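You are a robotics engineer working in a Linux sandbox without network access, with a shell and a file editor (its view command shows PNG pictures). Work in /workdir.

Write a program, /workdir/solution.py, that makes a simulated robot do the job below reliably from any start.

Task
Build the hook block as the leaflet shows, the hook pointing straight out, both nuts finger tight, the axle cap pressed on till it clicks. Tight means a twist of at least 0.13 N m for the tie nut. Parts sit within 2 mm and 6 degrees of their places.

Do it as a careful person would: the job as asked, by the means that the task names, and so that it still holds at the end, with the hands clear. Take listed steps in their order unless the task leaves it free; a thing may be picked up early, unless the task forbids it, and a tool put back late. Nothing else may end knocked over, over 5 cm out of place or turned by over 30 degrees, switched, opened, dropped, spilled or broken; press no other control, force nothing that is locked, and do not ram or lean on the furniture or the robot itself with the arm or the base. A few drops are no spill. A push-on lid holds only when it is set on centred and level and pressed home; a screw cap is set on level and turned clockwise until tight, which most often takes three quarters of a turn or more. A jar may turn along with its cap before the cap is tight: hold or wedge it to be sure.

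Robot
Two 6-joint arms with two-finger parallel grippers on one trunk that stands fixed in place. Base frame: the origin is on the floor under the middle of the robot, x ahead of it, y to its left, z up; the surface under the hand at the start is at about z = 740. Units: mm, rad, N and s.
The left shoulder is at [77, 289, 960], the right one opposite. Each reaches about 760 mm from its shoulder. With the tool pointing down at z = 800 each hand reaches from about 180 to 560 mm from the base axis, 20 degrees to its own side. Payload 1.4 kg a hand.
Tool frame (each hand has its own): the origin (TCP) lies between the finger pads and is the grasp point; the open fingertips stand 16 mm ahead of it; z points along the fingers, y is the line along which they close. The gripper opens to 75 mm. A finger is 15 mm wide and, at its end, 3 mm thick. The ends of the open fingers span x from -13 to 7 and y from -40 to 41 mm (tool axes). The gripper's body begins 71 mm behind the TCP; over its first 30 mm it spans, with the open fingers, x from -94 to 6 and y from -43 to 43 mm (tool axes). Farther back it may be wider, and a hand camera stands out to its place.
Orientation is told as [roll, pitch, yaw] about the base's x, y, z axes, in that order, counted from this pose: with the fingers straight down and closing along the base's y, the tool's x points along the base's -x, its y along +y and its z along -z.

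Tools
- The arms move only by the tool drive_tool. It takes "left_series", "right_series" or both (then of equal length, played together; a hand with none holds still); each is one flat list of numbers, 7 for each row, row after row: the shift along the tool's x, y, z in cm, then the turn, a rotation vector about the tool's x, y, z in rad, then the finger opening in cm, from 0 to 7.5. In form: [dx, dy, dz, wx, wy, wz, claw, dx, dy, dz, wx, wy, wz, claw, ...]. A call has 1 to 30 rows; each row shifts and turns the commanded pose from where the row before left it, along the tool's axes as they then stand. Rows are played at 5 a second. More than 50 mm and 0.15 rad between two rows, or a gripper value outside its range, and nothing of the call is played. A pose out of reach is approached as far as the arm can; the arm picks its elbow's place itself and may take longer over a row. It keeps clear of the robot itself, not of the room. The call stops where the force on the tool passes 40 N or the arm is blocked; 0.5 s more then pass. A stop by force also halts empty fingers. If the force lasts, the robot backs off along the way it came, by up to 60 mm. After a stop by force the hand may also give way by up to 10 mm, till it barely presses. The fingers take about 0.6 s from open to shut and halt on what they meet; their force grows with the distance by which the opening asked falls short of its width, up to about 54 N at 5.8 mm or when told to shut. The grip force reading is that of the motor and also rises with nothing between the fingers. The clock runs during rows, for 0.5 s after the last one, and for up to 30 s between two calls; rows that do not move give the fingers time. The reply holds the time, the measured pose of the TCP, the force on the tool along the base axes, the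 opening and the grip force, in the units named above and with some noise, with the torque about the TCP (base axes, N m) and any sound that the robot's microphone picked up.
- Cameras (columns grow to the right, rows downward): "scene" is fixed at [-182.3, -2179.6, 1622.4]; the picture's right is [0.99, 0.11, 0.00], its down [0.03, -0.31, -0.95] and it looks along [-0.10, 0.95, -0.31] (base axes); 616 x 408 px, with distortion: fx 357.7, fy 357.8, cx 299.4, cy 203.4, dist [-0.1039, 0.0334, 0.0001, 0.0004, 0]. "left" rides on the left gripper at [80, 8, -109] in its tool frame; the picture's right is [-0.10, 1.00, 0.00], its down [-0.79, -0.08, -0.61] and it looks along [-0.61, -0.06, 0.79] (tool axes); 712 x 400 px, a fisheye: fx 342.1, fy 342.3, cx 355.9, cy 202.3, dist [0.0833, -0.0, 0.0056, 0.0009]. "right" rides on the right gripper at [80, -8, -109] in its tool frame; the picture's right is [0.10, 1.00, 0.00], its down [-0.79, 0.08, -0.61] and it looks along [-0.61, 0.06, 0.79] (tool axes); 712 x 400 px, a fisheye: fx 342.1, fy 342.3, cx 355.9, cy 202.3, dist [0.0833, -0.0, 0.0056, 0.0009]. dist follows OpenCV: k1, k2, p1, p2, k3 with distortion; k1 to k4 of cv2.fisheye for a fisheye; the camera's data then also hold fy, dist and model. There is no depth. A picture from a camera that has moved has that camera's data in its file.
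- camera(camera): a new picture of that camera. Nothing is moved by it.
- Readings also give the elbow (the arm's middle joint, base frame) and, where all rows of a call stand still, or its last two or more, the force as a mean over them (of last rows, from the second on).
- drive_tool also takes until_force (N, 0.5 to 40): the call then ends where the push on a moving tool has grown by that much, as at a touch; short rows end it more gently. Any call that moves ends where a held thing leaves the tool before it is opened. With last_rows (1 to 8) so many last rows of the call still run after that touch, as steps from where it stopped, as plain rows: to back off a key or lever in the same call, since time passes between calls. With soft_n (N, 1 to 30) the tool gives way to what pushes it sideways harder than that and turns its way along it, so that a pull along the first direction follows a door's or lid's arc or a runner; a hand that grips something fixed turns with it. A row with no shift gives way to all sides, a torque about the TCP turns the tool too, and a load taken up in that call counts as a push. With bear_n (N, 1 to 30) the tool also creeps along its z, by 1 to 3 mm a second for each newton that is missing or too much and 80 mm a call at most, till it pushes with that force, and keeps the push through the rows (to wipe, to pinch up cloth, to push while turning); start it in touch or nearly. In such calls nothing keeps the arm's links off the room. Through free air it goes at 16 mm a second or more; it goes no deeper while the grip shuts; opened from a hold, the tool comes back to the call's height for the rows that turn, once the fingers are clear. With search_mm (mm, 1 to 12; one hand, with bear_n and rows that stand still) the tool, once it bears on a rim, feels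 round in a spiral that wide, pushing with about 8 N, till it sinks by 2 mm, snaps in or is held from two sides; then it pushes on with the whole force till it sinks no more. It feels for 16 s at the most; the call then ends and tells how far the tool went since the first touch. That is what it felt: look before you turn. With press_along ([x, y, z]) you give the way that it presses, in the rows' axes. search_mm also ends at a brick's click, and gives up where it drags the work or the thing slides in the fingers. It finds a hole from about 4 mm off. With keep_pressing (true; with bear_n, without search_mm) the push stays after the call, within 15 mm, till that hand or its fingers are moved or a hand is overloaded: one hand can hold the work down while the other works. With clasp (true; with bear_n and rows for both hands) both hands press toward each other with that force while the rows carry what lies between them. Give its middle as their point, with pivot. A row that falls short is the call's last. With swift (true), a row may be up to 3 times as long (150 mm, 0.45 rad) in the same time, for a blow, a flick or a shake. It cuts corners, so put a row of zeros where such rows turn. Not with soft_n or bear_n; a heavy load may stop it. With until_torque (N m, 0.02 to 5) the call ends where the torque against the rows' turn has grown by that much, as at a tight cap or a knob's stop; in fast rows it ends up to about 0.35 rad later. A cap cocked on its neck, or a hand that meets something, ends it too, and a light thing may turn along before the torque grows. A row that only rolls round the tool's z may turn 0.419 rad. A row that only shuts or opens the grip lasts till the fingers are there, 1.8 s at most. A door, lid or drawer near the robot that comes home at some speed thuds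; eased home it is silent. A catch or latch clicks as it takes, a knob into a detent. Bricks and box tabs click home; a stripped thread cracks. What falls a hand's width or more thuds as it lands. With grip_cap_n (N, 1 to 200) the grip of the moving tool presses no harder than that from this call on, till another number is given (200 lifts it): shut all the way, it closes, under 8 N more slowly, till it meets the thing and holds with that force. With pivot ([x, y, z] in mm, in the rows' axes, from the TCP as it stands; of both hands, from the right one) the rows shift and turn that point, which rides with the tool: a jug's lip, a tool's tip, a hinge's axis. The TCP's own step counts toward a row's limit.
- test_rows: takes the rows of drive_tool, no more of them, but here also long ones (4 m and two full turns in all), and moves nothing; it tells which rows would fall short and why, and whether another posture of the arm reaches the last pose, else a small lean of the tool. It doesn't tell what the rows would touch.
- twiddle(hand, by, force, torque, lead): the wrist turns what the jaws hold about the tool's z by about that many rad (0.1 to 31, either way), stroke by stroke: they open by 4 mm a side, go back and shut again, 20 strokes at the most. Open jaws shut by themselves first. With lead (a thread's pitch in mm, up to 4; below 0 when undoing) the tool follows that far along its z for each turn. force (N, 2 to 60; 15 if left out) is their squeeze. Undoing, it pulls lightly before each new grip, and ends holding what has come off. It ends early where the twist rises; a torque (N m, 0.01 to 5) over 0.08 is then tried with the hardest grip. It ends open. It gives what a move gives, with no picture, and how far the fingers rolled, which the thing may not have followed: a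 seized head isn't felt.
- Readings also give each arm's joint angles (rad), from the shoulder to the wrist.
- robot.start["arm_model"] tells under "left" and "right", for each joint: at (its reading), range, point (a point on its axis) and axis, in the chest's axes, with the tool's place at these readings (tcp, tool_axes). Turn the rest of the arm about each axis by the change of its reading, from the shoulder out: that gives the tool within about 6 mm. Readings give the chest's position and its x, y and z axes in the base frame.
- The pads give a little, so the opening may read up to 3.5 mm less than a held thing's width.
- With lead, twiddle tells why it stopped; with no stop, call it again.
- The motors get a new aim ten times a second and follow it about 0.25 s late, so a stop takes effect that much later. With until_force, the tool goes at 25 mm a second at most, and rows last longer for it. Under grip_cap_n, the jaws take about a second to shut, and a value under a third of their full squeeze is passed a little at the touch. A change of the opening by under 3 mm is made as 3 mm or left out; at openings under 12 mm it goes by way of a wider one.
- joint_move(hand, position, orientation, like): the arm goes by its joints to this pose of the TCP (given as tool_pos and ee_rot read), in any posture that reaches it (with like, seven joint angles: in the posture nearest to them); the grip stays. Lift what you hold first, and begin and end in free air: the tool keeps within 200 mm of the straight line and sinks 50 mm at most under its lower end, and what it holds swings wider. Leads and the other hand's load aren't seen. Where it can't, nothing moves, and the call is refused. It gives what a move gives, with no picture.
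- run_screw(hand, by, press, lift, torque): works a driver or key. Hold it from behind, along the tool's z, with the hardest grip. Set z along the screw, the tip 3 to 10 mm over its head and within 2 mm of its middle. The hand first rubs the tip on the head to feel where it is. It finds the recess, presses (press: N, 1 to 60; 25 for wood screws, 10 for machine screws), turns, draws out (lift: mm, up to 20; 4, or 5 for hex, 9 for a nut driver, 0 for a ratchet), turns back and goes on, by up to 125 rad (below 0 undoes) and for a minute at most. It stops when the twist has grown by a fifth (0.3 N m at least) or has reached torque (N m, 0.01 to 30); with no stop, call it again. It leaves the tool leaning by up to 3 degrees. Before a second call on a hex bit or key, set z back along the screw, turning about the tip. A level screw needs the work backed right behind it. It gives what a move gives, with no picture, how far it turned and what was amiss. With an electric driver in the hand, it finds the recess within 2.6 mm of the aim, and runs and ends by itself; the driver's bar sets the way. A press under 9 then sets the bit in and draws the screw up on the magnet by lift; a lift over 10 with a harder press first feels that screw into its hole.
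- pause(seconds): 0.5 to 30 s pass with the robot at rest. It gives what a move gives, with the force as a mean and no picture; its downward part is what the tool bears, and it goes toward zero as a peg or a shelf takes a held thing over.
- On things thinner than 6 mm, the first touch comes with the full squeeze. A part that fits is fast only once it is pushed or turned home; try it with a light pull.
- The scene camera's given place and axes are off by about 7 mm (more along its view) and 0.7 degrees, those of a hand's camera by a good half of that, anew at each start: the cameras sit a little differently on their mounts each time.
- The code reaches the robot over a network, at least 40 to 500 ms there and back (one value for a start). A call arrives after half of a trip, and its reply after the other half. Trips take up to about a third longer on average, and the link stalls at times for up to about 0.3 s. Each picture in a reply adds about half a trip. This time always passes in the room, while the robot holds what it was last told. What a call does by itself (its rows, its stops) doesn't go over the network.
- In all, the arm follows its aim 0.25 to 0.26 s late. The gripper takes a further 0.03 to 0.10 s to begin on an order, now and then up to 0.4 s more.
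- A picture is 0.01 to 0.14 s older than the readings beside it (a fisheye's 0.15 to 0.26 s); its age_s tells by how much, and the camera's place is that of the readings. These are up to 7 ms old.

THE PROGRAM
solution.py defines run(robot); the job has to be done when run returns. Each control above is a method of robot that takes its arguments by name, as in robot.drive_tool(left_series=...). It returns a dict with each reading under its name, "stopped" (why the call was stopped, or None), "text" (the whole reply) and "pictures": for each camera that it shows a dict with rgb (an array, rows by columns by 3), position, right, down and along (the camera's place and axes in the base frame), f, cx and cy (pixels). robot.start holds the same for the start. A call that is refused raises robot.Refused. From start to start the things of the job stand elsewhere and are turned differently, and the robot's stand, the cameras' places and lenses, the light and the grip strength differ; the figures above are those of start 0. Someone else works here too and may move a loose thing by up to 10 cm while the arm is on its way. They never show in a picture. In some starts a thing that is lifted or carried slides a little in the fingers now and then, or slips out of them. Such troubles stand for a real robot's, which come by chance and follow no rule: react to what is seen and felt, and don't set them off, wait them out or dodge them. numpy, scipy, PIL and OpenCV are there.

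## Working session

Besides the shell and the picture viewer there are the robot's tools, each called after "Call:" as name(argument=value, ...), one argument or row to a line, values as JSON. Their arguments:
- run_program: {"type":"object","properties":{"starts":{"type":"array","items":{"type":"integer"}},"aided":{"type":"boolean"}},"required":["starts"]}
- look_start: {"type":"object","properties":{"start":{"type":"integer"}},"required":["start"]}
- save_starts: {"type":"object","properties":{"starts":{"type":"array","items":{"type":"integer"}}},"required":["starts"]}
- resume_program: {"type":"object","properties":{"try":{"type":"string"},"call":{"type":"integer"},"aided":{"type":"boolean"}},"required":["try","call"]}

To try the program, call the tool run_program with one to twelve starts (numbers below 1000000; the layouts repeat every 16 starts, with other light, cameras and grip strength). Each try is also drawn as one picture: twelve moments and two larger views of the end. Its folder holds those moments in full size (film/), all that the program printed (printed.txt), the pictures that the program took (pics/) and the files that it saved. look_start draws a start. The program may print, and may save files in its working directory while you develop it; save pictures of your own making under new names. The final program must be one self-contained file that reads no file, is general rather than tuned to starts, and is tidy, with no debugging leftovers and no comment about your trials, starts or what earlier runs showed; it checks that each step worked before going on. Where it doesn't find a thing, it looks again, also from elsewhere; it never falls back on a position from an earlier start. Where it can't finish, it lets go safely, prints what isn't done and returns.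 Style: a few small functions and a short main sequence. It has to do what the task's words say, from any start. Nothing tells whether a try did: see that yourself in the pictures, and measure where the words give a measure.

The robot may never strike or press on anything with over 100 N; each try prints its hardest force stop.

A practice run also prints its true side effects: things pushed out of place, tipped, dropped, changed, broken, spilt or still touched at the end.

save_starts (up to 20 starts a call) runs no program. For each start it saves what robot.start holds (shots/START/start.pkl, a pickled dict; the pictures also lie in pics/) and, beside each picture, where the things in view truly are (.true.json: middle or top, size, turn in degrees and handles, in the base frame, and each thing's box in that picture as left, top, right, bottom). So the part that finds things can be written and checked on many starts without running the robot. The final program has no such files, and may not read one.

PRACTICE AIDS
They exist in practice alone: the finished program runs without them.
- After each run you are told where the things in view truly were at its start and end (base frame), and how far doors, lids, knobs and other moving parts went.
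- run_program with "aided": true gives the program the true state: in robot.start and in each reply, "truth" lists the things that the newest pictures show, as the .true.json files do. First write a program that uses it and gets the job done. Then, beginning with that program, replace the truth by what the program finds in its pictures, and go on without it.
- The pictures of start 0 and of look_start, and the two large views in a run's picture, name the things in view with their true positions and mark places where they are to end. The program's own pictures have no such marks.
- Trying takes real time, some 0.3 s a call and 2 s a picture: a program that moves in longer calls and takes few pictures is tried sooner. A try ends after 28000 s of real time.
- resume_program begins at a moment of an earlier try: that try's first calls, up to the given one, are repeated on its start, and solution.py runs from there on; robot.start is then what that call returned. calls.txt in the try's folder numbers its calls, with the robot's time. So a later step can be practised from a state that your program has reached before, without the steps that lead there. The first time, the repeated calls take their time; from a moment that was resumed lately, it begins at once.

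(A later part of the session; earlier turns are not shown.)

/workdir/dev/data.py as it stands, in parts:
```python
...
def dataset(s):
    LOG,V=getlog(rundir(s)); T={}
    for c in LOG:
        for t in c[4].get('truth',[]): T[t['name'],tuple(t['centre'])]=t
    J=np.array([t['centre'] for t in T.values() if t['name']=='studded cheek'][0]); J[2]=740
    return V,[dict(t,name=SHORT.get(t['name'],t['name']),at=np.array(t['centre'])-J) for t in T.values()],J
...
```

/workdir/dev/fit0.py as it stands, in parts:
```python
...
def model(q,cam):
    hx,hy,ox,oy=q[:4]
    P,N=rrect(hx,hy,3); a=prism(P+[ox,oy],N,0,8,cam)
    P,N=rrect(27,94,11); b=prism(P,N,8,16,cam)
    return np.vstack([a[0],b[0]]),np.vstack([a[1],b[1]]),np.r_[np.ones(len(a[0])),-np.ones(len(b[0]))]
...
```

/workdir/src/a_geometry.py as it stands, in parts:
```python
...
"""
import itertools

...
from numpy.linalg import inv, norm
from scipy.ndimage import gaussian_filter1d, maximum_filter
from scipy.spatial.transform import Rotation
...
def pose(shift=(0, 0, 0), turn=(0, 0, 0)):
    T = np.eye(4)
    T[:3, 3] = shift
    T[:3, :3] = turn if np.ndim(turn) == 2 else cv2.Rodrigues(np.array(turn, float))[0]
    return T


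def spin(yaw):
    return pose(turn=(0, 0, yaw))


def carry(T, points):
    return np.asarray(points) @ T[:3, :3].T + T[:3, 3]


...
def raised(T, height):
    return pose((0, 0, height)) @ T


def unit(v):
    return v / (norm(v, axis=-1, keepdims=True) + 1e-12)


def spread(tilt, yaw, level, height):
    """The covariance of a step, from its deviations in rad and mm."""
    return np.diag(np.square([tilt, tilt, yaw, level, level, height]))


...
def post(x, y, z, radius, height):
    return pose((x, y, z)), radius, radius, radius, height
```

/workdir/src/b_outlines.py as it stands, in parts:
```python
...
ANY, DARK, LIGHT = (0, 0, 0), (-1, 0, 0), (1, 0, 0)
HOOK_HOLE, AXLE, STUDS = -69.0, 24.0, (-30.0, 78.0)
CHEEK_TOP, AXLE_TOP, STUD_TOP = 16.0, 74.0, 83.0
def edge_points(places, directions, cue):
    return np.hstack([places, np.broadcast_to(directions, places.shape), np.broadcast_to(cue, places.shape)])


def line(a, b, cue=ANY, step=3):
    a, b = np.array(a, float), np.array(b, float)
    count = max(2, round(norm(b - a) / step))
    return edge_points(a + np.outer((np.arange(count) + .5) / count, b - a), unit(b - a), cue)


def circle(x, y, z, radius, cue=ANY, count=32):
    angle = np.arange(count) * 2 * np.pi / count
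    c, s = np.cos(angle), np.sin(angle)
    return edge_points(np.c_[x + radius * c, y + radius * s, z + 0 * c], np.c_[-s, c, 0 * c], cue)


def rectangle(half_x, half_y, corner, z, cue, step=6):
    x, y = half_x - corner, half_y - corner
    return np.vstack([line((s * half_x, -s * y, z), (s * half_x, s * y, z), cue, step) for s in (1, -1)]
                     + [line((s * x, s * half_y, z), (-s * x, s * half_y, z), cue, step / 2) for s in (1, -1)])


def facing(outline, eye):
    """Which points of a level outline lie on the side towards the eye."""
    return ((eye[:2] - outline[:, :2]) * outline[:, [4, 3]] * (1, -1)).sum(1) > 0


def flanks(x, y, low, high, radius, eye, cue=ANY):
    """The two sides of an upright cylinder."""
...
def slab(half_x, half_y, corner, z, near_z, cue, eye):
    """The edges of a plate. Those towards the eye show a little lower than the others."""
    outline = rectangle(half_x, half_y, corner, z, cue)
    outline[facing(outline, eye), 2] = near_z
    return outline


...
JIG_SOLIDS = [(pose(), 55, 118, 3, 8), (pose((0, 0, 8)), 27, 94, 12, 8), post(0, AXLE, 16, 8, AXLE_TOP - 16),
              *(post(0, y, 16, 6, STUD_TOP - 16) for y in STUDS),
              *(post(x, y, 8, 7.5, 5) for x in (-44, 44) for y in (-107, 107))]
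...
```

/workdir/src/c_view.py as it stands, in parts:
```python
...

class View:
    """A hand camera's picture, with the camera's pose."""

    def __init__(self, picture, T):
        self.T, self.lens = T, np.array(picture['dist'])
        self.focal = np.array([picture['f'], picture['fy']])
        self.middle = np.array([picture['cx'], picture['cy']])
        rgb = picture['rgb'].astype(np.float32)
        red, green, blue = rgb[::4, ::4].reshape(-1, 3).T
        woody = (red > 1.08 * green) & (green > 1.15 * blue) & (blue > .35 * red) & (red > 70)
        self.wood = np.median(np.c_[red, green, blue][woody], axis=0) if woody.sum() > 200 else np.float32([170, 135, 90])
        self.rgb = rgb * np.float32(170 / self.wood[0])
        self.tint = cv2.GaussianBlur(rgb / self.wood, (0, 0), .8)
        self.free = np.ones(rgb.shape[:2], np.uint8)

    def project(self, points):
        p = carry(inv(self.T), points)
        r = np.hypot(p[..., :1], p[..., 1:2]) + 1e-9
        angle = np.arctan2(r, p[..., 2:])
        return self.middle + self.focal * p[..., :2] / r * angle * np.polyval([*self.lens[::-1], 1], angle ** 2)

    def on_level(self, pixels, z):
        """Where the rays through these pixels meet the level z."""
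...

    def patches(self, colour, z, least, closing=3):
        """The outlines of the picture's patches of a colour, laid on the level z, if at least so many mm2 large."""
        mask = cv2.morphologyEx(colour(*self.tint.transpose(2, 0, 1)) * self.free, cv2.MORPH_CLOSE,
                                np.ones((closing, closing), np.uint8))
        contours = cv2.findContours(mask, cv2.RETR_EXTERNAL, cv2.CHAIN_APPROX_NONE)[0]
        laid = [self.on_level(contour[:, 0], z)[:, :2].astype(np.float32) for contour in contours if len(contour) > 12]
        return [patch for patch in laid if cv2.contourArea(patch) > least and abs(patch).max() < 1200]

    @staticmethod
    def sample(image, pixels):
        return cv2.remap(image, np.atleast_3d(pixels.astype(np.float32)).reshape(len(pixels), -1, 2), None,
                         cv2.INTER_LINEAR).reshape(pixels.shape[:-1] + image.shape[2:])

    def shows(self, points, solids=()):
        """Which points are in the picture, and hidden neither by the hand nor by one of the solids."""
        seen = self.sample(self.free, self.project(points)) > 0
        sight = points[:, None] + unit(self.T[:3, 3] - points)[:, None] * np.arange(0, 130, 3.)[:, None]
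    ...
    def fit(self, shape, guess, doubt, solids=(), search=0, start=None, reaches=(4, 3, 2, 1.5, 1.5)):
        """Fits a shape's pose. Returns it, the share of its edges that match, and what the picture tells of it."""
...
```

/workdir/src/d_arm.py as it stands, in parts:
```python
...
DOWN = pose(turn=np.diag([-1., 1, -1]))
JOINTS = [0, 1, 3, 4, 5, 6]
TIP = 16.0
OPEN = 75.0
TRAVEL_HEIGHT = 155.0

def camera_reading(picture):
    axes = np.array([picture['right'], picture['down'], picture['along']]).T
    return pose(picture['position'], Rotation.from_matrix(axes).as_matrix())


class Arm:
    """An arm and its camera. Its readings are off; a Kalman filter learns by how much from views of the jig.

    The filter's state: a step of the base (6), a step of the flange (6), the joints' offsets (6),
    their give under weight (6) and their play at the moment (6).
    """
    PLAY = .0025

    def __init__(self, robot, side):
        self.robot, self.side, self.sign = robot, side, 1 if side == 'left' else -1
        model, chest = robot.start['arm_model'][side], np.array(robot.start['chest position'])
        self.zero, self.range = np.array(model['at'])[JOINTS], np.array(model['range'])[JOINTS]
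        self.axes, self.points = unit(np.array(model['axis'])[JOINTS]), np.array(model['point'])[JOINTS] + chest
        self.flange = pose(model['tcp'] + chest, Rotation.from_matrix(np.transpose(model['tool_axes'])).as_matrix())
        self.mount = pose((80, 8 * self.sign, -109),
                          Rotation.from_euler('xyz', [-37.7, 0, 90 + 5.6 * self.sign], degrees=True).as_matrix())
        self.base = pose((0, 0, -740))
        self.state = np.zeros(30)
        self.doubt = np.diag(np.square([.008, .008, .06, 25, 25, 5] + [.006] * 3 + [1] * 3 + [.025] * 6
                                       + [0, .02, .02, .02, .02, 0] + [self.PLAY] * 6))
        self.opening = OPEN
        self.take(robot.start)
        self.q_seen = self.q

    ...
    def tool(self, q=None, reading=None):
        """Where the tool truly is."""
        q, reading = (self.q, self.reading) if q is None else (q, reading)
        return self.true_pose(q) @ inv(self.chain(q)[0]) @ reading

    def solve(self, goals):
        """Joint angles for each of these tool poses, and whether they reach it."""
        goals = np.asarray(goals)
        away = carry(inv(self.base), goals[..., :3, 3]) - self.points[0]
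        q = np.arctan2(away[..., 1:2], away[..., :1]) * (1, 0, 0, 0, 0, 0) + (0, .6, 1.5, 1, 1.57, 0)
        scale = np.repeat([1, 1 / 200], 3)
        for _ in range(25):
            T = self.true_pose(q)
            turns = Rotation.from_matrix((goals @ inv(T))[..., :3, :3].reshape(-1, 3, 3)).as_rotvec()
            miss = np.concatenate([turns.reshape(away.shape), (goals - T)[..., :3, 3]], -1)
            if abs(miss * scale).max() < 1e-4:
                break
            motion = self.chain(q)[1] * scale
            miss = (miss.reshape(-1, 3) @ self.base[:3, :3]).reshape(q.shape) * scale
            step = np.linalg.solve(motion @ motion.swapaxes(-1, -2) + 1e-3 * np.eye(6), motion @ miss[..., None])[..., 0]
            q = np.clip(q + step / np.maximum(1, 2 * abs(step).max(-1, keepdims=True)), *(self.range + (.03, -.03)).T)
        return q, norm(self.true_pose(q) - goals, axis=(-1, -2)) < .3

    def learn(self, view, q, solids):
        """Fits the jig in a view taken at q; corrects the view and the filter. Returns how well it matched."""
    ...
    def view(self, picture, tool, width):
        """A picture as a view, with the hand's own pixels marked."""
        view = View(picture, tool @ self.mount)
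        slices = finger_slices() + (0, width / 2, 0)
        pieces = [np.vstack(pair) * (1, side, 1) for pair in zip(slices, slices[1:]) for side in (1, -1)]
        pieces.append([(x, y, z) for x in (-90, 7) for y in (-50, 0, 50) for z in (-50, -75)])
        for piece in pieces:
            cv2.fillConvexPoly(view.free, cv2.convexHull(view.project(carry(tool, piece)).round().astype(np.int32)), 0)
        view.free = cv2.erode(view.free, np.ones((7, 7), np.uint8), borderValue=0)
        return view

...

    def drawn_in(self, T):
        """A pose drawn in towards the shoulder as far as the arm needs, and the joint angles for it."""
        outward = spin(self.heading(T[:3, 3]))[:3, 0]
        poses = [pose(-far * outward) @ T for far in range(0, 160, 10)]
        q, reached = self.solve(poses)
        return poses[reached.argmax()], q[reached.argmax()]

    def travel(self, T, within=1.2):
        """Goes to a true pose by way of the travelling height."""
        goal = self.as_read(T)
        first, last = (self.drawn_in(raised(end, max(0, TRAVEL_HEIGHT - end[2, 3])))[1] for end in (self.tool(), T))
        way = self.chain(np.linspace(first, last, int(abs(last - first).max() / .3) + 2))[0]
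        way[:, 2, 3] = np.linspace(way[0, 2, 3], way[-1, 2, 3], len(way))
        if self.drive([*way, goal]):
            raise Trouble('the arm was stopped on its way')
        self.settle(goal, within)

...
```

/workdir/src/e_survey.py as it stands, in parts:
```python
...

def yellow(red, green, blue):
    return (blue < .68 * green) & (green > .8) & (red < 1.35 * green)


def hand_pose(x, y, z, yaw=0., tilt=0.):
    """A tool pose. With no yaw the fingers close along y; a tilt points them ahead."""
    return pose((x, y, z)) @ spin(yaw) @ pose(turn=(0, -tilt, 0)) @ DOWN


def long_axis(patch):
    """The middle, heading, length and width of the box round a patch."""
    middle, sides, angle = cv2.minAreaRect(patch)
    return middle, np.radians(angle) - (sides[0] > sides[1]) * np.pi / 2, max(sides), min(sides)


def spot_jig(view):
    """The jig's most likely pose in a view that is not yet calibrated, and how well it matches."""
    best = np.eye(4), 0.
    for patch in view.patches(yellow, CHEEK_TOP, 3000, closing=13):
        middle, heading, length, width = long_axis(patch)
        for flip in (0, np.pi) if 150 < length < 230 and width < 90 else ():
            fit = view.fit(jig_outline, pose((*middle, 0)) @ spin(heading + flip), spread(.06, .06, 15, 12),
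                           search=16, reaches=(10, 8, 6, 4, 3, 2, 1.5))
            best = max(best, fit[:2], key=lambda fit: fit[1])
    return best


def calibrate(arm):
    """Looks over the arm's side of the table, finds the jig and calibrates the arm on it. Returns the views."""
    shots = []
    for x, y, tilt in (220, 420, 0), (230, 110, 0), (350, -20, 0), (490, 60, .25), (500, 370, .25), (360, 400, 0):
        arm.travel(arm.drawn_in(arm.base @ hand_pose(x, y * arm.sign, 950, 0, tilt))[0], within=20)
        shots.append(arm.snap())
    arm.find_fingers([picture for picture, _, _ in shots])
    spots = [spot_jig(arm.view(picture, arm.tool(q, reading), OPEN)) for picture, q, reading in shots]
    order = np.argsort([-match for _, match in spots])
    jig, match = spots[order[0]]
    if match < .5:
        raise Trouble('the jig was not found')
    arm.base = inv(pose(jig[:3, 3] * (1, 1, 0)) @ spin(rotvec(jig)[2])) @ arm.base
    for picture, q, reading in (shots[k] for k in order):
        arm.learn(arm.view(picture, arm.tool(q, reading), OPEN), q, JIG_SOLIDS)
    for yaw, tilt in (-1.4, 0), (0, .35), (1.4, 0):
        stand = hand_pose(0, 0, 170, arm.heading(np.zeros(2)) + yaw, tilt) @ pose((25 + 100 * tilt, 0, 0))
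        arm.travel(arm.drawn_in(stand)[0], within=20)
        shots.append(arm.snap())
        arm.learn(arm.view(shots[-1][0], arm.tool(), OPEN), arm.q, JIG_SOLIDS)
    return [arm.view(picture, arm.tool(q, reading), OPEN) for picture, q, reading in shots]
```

View /workdir/tmp/a.png

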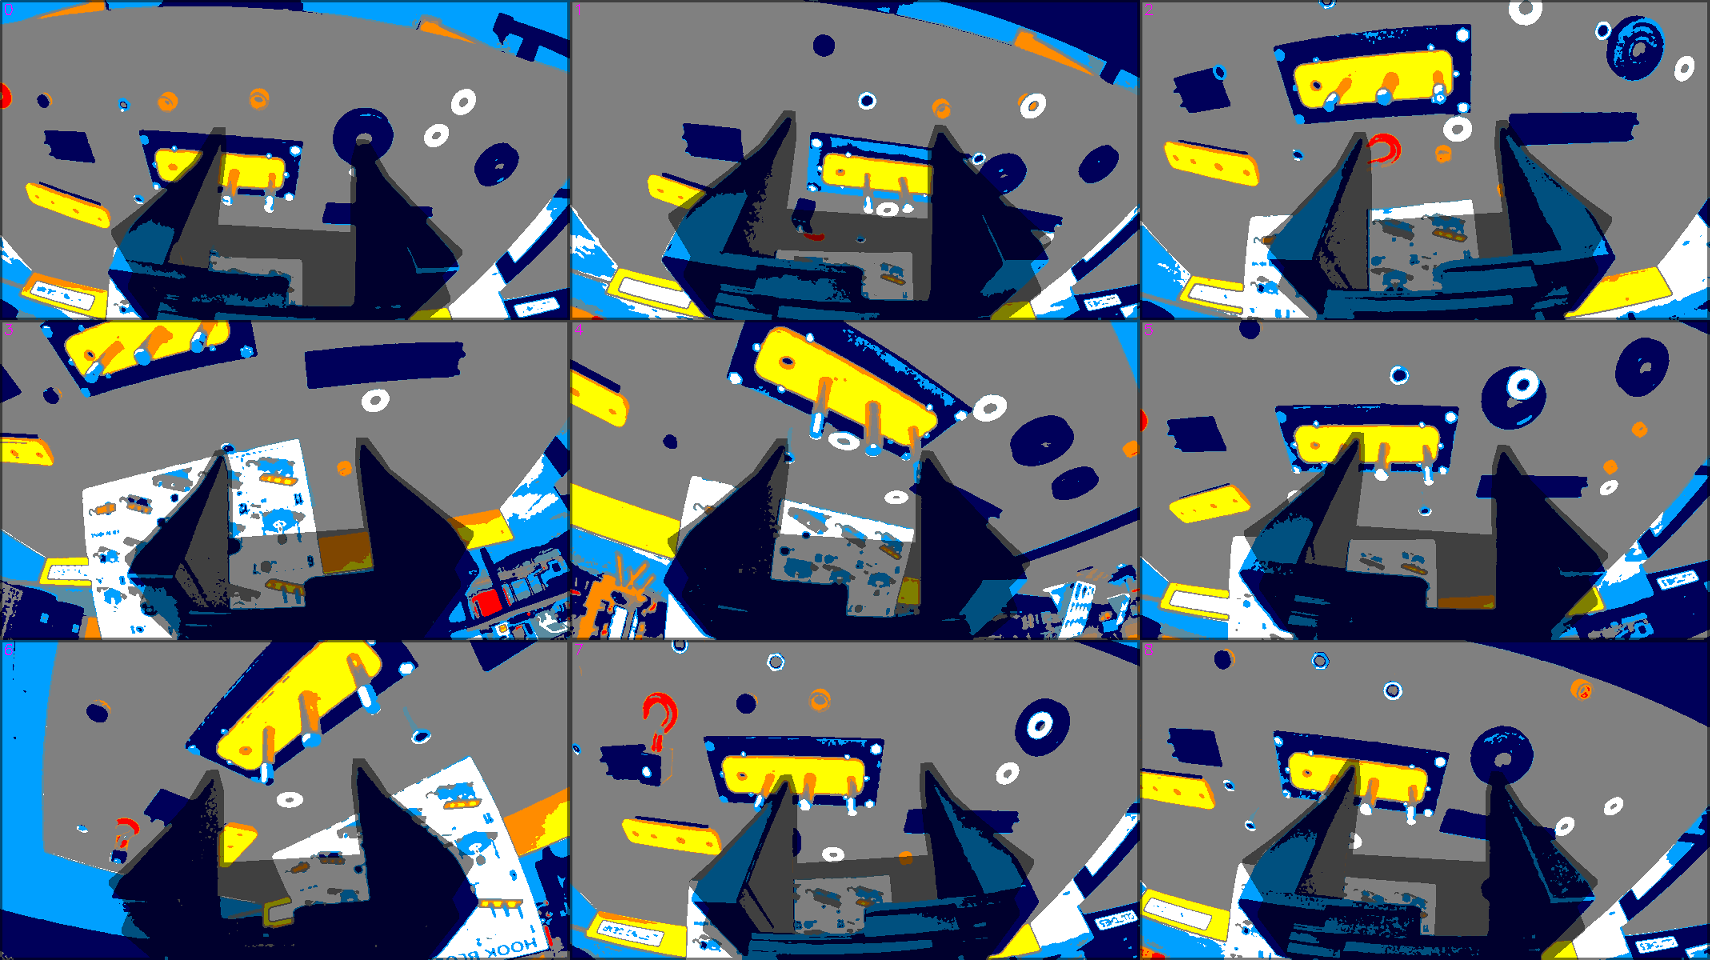

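```bash
cd /workdir && python3 - <<'E'
s=open('src/c_view.py').read()
a=s.index('    def patches(');b=s.index('    @staticmethod')
s=s[:a]+'''    def hide(self, points):
        """Rules out the pixels that a convex body with these corners covers."""
        cv2.fillConvexPoly(self.free, cv2.convexHull(self.project(points).round().astype(np.int32)), 0)

    def contours(self, colour, closing=3):
        mask = cv2.morphologyEx(colour(*self.tint.transpose(2, 0, 1)) * self.free, cv2.MORPH_CLOSE,
                                np.ones((closing, closing), np.uint8))
        return cv2.findContours(mask, cv2.RETR_EXTERNAL, cv2.CHAIN_APPROX_NONE)[0]

    @functools.cached_property
    def ground(self):
        return self.project(GROUND)

    def spots(self, colour, least, most):
        """The pixels in the middle of the patches of a colour whose half width in mm is between these bounds."""
        mask = np.zeros_like(self.free)
        for contour in self.contours(colour, 5):
            small = np.ptp(self.on_level(contour[:, 0], 8), axis=0).max() < 2.5 * most + 20
            cv2.drawContours(mask, [cv2.convexHull(contour) if small else contour], 0, 1, -1)
        depth = CELL * cv2.distanceTransform(self.sample(mask, self.ground), cv2.DIST_L2, 5)
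        count, labels = cv2.connectedComponents(np.uint8(depth > least))
        cores = [labels == k for k in range(1, count)]
        return [self.project(GROUND[core].mean(0)) for core in cores if depth[core].max() < most]

'''+s[b:]
s=s.replace('''class View:''','''CELL = 2
GROUND = np.stack([*np.mgrid[-210:340:CELL, -600:600:CELL], np.full((275, 600), 8.)], -1)


# Colours are tested on a picture's tint: its colour divided by that of the table's wood.

def grey(red, green, blue):
    return blue > 1.22 * red


def white(red, green, blue):
    return (blue > 1.22 * red) & (red > .8)


def dark(red, green, blue):
    return red < .55


def charcoal(red, green, blue):
    return (blue > 1.22 * red) & (red < .65)


def bronze(red, green, blue):
    return blue < .8 * red


def yellow(red, green, blue):
    return (blue < .68 * green) & (green > .8) & (red < 1.35 * green)


def scarlet(red, green, blue):
    return (red > 1.45 * green) & (blue > .8 * green)


def wooden(red, green, blue):
    return abs(blue - red) < .2 * red


class View:''')
s=s.replace("self.tint = cv2.GaussianBlur(rgb / self.wood, (0, 0), .8)","self.tint = cv2.GaussianBlur(rgb / self.wood, (0, 0), .8) + .02")
open('src/c_view.py','w').write(s)
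s=open('src/a_geometry.py').read()
s=s.replace('import itertools','import functools\nimport itertools').replace(', maximum_filter','')
open('src/a_geometry.py','w').write(s)

s=open('src/d_arm.py').read()
s=s.replace('''            cv2.fillConvexPoly(view.free, cv2.convexHull(view.project(carry(tool, piece)).round().astype(np.int32)), 0)
''','''            view.hide(carry(tool, piece))
''').replace("for z in (-50, -75)","for z in (-60, -75)")
s=s.replace("    PLAY = .0025\n","""    PLAY = .004
    DOUBT = np.diag(np.square([.008, .008, .08, 40, 40, 5] + [.006] * 3 + [1] * 3 + [.02, .03, .04, .06, .04, .06]
                              + [0, .02, .02, .02, .02, 0] + [PLAY] * 6))
""")
a=s.index("        self.state = np.zeros(30)");b=s.index("        self.opening = OPEN")
s=s[:a]+"        self.state, self.doubt = np.zeros(30), self.DOUBT\n"+s[b:]
s=s.replace("self.zero, self.range = np.array(model['at'])[JOINTS], np.array(model['range'])[JOINTS]","self.zero, self.range = np.array(model['at'])[JOINTS], np.array(model['range'])[JOINTS] + (.1, -.1)")
s=s.replace("*(self.range + (.03, -.03)).T)","*self.range.T)")
s=s.replace('''        q, reached = self.solve(poses)
        return poses[reached.argmax()], q[reached.argmax()]''','''        q, reached = self.solve(poses)
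        first = (reached & (q[:, 2] > elbow)).argmax()
        return poses[first], q[first]''').replace("def drawn_in(self, T):","def drawn_in(self, T, elbow=.85):").replace("range(0, 160, 10)","range(0, 200, 10)")
s=s.replace("self.drawn_in(raised(end, max(0, TRAVEL_HEIGHT - end[2, 3])))[1]","self.drawn_in(raised(end, max(0, TRAVEL_HEIGHT - end[2, 3])), .3)[1]")
a=s.index("def camera_reading");b=s.index("class Arm")
s=s[:a]+s[b:]
open('src/d_arm.py','w').write(s)

s=open('src/e_survey.py').read()
a=s.index('def yellow');b=s.index('def hand_pose'); s=s[:a]+s[b:]
s=s.replace('''    for patch in view.patches(yellow, CHEEK_TOP, 3000, closing=13):
        middle, heading, length, width = long_axis(patch)
        for flip in (0, np.pi) if 150 < length < 230 and width < 90 else ():''','''    for contour in view.contours(yellow, 13):
        middle, heading, length, width = long_axis(view.on_level(contour[:, 0], CHEEK_TOP))
        for flip in (0, np.pi) if 150 < length < 230 and 30 < width < 90 else ():''')
s=s.replace('''def long_axis(patch):
    """The middle, heading, length and width of the box round a patch."""
    middle, sides, angle = cv2.minAreaRect(patch)''','''def long_axis(points):
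    """The middle, heading, length and width of the level box round some points."""
    middle, sides, angle = cv2.minAreaRect(np.float32(points[:, :2]))''')
s=s.replace("(490, 60, .25), (500, 370, .25)","(470, 70, .3), (480, 370, .3)")
s=s.replace('''    return [arm.view(''','''    arm.doubt = arm.DOUBT / 4
    for picture, q, reading in (shots[k] for k in (7, 6, 8, *order)):
        arm.learn(arm.view(picture, arm.tool(q, reading), OPEN), q, JIG_SOLIDS)
    return [arm.view(''')
open('src/e_survey.py','w').write(s)
E
cat > src/f_parts.py <<'E'
# ---------------------------------------------------------------- parts
# A part's frame has its origin at the lowest point of its axis, as it sits in the block.

HOOK = np.array([(0, -22, 6), (0, -32, 6), (-.5, -42, 6), (-4.5, -52, 6), (-11, -60, 6.8), (-16, -66, 7.2),
                 (-18.2, -73, 7.2), (-16, -82, 7.2), (-9, -88.5, 7), (0, -90.6, 6.8), (9.5, -88.5, 6.3),
                 (16.5, -82, 5.6), (19.7, -74, 4.8), (19.5, -66, 4)])
CHEEK_HOLES = (HOOK_HOLE, 7.05), (STUDS[0], 6.5), (AXLE, 8.5), (STUDS[1], 6.5)


def ring_outline(eye, radius, bore, height, cue):
    top, bottom = (circle(0, 0, z, radius, cue, int(20 + 1.2 * radius)) for z in (height - .5, .5))
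    top[facing(top, eye), 6:] = ANY
    sides = flanks(0, 0, 1, height - 1, radius, eye, cue)
    hole = circle(0, 0, height - .3, bore, DARK if cue == ANY else ANY, 28)
    return np.vstack([top, bottom[facing(bottom, eye)], sides, hole[:28 * bool(bore)]])


def washer_outline(eye):
    rim, hole = circle(0, 0, 2.7, 19, (0, 0, 1), 48), circle(0, 0, 2.7, 8.4, (0, 0, -1), 24)
    rim[facing(rim, eye), 2] = 2
    hole[~facing(hole, eye), 2] = 1.5
    return np.vstack([rim, hole])


def sheave_outline(eye):
    top, bottom = (circle(0, 0, z, 41.8, DARK, 72) for z in (15.5, .5))
    return np.vstack([top[~facing(top, eye)], bottom[facing(bottom, eye)], circle(0, 0, 15.7, 12.5, ANY, 32),
                      circle(0, 0, 16, 20, ANY, 24), circle(0, 0, 16, 33.8, ANY, 32)])


def nut_outline(eye):
    corners = circle(0, 0, 11.5, 10.9, count=6)[:, :3]
    top = [line(a, b, ANY, 2) for a, b in zip(corners, np.roll(corners, -1, 0))]
    return np.vstack([*top, circle(0, 0, 11.7, 6.3, DARK, 24)])


def crosshead_outline(eye):
    middle, half = np.array([0, 0, 28]), np.array([14.9, 20.8, 20.4])
    normals = np.vstack([np.eye(3), -np.eye(3)])
    lit = normals @ (eye - middle) > abs(normals) @ half
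    parts = []
    for front, back in itertools.product(normals[lit], normals[~lit]):
        centre, along = middle + (front + back) * half, np.cross(front, back) * half
        if along.any():
            parts.append(line(centre - along * .9, centre + along * .9, DARK))
    parts += [circle(0, 0, z, 6.6, LIGHT, 24) for z, seen in ((55, lit[2]), (1, lit[5])) if seen]
    spine = np.c_[HOOK[:, :2], np.full(len(HOOK), 28)]
    along = unit(np.gradient(spine, axis=0))
    aside = unit(np.cross(along, eye - spine)) * HOOK[:, 2:]
    parts += [edge_points(spine + side * aside, side * along, (0, -1, 0))[3:] for side in (1, -1)]
    return np.vstack(parts)


def cheek_outline(eye):
    return np.vstack([slab(27, 94, 13, 7.5, 1, (0, 0, -1), eye),
                      *(circle(0, y, 7.6, radius, DARK, 24) for y, radius in CHEEK_HOLES)])


def ring(radius, z):
    return circle(0, 0, z, radius, count=12)[:, :3]


def grip(z, tilt=0., x=0., y=0., yaw=0.):
    """The tool's pose on a part, with the lowest corner of the fingertips at the height z."""
    return (pose((x, y, z + 4.5 * abs(np.sin(tilt)))) @ spin(yaw) @ pose(turn=(0, -tilt, 0)) @ DOWN
            @ pose((1 if tilt else 1.4, 0, -TIP)))


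def lying(height, turn=(0, 0, 0), anchor=(0, 0, 0)):
    """How a part lies: turned so, with a point of it at this height."""
    return pose((0, 0, height), turn) @ pose(-np.array(anchor))


TILTS = (0, .2, .4, .6, .75, -.25)
ROUND = np.array([spin(k * np.pi / 12) for k in range(24)])


@dataclasses.dataclass(eq=False)
class Kind:
    """A kind of part."""
    name: str
    count: int
    bodies: list      # its solids
    outline: object
    spot: tuple       # the colour and the bounds on the half width of its patch, and the point in the middle of that
    marks: list       # colours, with the points that show them
    ways: list        # the ways it lies, before a turn about the upright
    grips: list
    width: float      # the fingers' opening on it
    force: float
    alike: np.ndarray  # the turns that leave it the same
    wobble: float = .004  # by how much it may lean otherwise than those ways

    def solids(self, T):
        return [(T @ body[0], *body[1:]) for body in self.bodies]


WASHER = Kind('washer', 3, [post(0, 0, 0, 19, 3)], washer_outline, (white, 11, 26, (0, 0, 3)),
              [(white, ring(11.5, 3)), (white, ring(16.5, 3))],
              [lying(0), lying(16), lying(5, (.25, 0, 0)), lying(10, (.55, 0, 0))],
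              [grip(z, tilt) for z in (0, -4) for tilt in TILTS], 38, 25, ROUND, .15)
BUSH = Kind('bush', 2, [post(0, 0, 0, 12, 16)], functools.partial(ring_outline, radius=11.9, bore=8.5, height=16, cue=ANY),
            (bronze, 7, 22, (0, 0, 8)), [(bronze, ring(10, 16)), (bronze, ring(9, 7))], [lying(0)],
            [grip(3, tilt) for tilt in TILTS], 24, 25, ROUND)
SHEAVE = Kind('sheave', 2, [post(0, 0, 0, 42, 16)], sheave_outline, (grey, 35, 56, (0, 0, 12)),
              [(grey, ring(37, 16)), (grey, ring(24, 16))], [lying(0)],
              [grip(9, tilt, y=y) for y in (25, -25) for tilt in (0, .2, .4, .55)], 32.5, 60, ROUND)
SPACER = Kind('spacer', 2, [post(0, 0, 0, 10, 42)], functools.partial(ring_outline, radius=9.9, bore=6.4, height=42, cue=ANY),
              (grey, 6, 19, (0, 0, 42)), [(grey, ring(8.3, 42)), (dark, ring(2, 42))], [lying(0)],
              [grip(22, tilt) for tilt in TILTS], 20, 25, ROUND)
CROSSHEAD = Kind('crosshead', 1, [(pose((0, 0, 7.5)), 15, 21, 1, 41), post(0, 0, 0, 7, 56),
                                  (pose((0, -36, 22)), 6, 15, 1, 12), post(0, -73, 21, 25, 14)],
                 crosshead_outline, (scarlet, 13, 36, (0, -68, 28)),
                 [(scarlet, np.c_[HOOK[4:, :2], [28] * 10]), (dark, ring(12, 17) * (1, 1.4, 1)), (dark, ring(12, 39) * (1, 1.4, 1))],
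                 [lying(height, Rotation.from_euler('yx', (roll, dip)).as_matrix(), (0, 0, 28)) for height, roll, dip in
                  ((28.6, 0, .25), (36.5, 0, 0), (28.6, np.pi, .25), (18, 1.57, -.15), (18, -1.57, -.15))],
                 [grip(26, tilt, y=-7, yaw=yaw) for yaw in (np.pi / 2, -np.pi / 2) for tilt in (0, .2, .4, -.25)],
                 30, 60, ROUND[:1], .15)
CHEEK = Kind('drilled cheek', 1, [(pose(), 27, 94, 12, 8)], cheek_outline, (yellow, 18, 40, (0, 0, 8)),
             [(yellow, rectangle(20, 84, 8, 8, ANY, 20)[:, :3]), (dark, np.array([(0, y, 8) for y, _ in CHEEK_HOLES]))],
             [lying(0), lying(16)],
             [grip(0, tilt, yaw=yaw) for yaw in (np.pi / 2, -np.pi / 2) for tilt in (0, .2, .4)], 54, 60, ROUND[:1])
NUT = Kind('nut', 2, [post(0, 0, 0, 11, 12)], nut_outline, (grey, 6, 17, (0, 0, 12)), [(grey, ring(8, 12))], [lying(0)],
           [grip(2, tilt) for tilt in TILTS], 19, 25, ROUND[::4])
CAP = Kind('axle cap', 1, [post(0, 0, 0, 13, 13)], functools.partial(ring_outline, radius=12.8, bore=0, height=12.5, cue=DARK),
           (charcoal, 8, 21, (0, 0, 12)), [(charcoal, ring(9, 13)), (charcoal, ring(3, 13))], [lying(0)],
           [grip(2, tilt) for tilt in TILTS], 26, 25, ROUND)
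KINDS = WASHER, BUSH, SHEAVE, SPACER, CROSSHEAD, CHEEK, NUT, CAP


@dataclasses.dataclass(eq=False)
class Part:
    """A part that has been seen: where it is, how well it matched and in which patch of which view."""
    kind: Kind
    T: np.ndarray
    score: float = 0.
    view: View = None
    pixel: np.ndarray = None

    def solids(self):
        return self.kind.solids(self.T)

    def middle(self):
        return carry(self.T, self.kind.spot[3])


E
sed -i 's/^import functools/import dataclasses\nimport functools/' src/a_geometry.py
cat > src/g_finding.py <<'E'
# ---------------------------------------------------------------- finding things

def colour_match(view, kind, poses):
    """For each pose, the share of the kind's marks that show their colour."""
    shares = []
    for colour, points in kind.marks:
        pixels = view.project(points @ poses[:, :3, :3].swapaxes(1, 2) + poses[:, None, :3, 3])
        free = view.sample(view.free, pixels)
        shares.append((colour(*view.sample(view.tint, pixels).transpose(2, 0, 1)) * free).sum(1) / (free.sum(1) + .5))
    return np.mean(shares, axis=0)


def match(view, kind, guess, doubt, solids=(), search=5):
    """A part of this kind fitted to a view."""
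    T, edges, told = view.fit(kind.outline, guess, doubt, solids, search)
    return Part(kind, T, edges * colour_match(view, kind, T[None])[0], view)


def sightings(view, kind, solids):
    """What in a view might be a part of this kind."""
    colour, least, most, middle = kind.spot
    for pixel in view.spots(colour, least, most):
        tries = []
        for way in kind.ways:
            poses = (ROUND[:1] if len(kind.alike) == 24 and way[2, 2] == 1 else ROUND[:24 // len(kind.alike)] if way[2, 2] == 1 else ROUND) @ way
            centres = poses[:, :3, :3] @ middle + poses[:, :3, 3]
            place = view.on_level(pixel, centres[0, 2])
            poses[:, :3, 3] += place - centres
            shares = colour_match(view, kind, poses)
            if shares.max() > .4 and view.shows(place[None], solids)[0]:
                doubt = spread(kind.wobble, .2, 6, .3 + 15 * kind.wobble)
                tries += [match(view, kind, poses[k], doubt, solids) for k in np.argsort(-shares)[:2]]
        for part in tries:
            part.pixel = pixel
        yield from sorted(tries, key=lambda part: -part.score)[:1]
E
cat > dev/t_det.py <<'E'
exec(open('/workdir/dev/hdr.py').read()); exec(open('dev/data.py').read())
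NAME={k:k.name.split()[-1] for k in KINDS}
import collections
st=collections.defaultdict(list)
for s in eval(sys.argv[1]):
    V,T,J=dataset(s); t0=time.process_time()
    for k in KINDS:
        S=[p for v in V for p in sightings(v,k,JIG_SOLIDS)]; tr=[t for t in T if t['name']==NAME[k]]
        cen=lambda p:carry(p.T,(0,-41,28) if k is CROSSHEAD else (0,0,k.bodies[0][4]/2))
        used=set(); out=[]
        for t in tr:
            near=[p for p in S if norm((cen(p)-t['at'])[:2])<14]; used|=set(near)
            out.append(' '.join('%d'%(100*x) for x in sorted([p.score for p in near])[::-1][:5]))
        F=sorted([p for p in S if p not in used],key=lambda p:-p.score)[:4]
        print(s,'%9s'%NAME[k],' | '.join(out),'   FALSE',' '.join('%d@%d,%d'%(100*p.score,*p.T[:2,3]) for p in F))
    print('cpu',time.process_time()-t0)
E
python3 dev/t_det.py "[3,4,5,8]"
```

```text
3    washer 88 87 87 87 87 | 88 88 87 87 87 | 77 77 76 75 74    FALSE 46@246,-71 23@102,204 22@284,-264 21@157,-65
3      bush 67 62 58 55 49 | 67 67 63 62 47    FALSE 43@-114,-368 34@342,-231 30@341,-257 29@-110,-358
3    sheave 70 70 63 61 59 | 65 64 62 61 60    FALSE 9@294,-237 7@-16,-79
3    spacer 72 71 70 70 68 | 75 69 68 67 62    FALSE 34@48,-126 34@58,-119 33@54,-132 33@-114,-110
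3 crosshead 65 59 24    FALSE 30@-123,-427 5@-79,-291 4@-114,-258
3     cheek 53 48 48 38 38    FALSE 25@7,-6 22@2,-2 21@8,1 21@3,-1
3       nut 72 68 63 62 60 | 73 72 66 64 63    FALSE 58@159,-128 56@206,-69 56@144,-125 54@202,-37
3       cap 77 70 69 63 61    FALSE 40@120,399 31@24,103 29@70,351 29@29,102
cpu 9.199693902
4    washer 86 86 85 84 84 | 87 86 86 85 85 | 86 86 86 85 84    FALSE 36@220,-90 32@291,-353 32@241,-81 30@217,-221
4      bush 61 61 60 57 56 | 60 60 58 55 54    FALSE 39@108,-261 32@295,-327 28@299,-17 27@-84,-133
4    sheave 74 74 73 73 72 | 75 74 67 65 63    FALSE 24@264,50 22@284,78 21@283,55 19@287,53
4    spacer  | 82 78 77 76 75    FALSE 43@-117,-16 42@-116,66 40@-128,11 39@-131,69
4 crosshead 52 51 46 46 38    FALSE 16@-55,-189 8@-50,-48
4     cheek 56 55 54 45 43    FALSE 30@84,-282 26@7,-1 24@0,-1 21@3,-2
4       nut 77 76 75 73 71 | 77 76 75 74 73    FALSE 65@-92,-316 65@-104,-321 65@-77,-328 62@-88,-315
4       cap 81 80 80 79 77    FALSE 36@32,95 34@26,-105 34@84,178 32@0,-219
cpu 10.776031397999999
5    washer 88 87 87 86 86 | 83 82 81 80 80 | 87 87 87 86 86    FALSE 41@237,-123 35@281,148 30@216,74 29@268,138
5      bush 8 | 70 67 62 53 52    FALSE 25@155,-109 25@345,-270 25@325,-314 23@152,-111
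5    sheave 76 75 72 63 58 | 77 73 72 68 67    FALSE 18@315,-249 16@252,93 14@278,-178 13@286,112
5    spacer 74 73 72 72 | 84 81 80 76 76    FALSE 40@29,-203 39@148,-46 34@140,-1 33@28,-159
5 crosshead 70 57 45 39 37    FALSE 29@77,-128 18@98,-106
5     cheek 65 47 34 22    FALSE 34@4,0 27@-4,1 25@2,-3 21@-2,0
5       nut 77 70 67 65 62 | 78 72 69 68 62    FALSE 71@35,-190 61@-115,-17 61@-130,-20 55@-115,-75
5       cap 76 75 75 73 72    FALSE 38@78,219 38@270,-395 33@40,-48 32@26,-105
cpu 10.046185222999998
8    washer 86 85 85 85 85 | 88 85 85 83 83 | 88 86 85 84 83    FALSE 43@208,-76 43@206,-62 33@195,52 27@190,110
8      bush 70 62 61 48 42 | 68 64 59 56 56    FALSE 39@121,-275 37@327,-272 37@-138,-81 33@294,-256
8    sheave 77 72 70 69 68 | 77 74 73 73 73    FALSE 19@86,207 13@244,-166
8    spacer 82 82 79 79 78 | 75    FALSE 49@-162,79 45@-97,76 43@-146,76 43@-113,79
8 crosshead 55 53 47 45 44    FALSE 9@-87,-14
8     cheek 59 43 41 31    FALSE 29@112,-311 28@-7,-1 28@6,8 22@103,-315
8       nut 82 80 77 77 74 | 80 79 77 75 74    FALSE 68@-127,181 62@-115,209 59@-115,179 58@-113,235
8       cap 83 81 81 81 78    FALSE 33@83,165 32@37,-10 32@-91,-586 32@40,-371
cpu 9.811014984999996
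```

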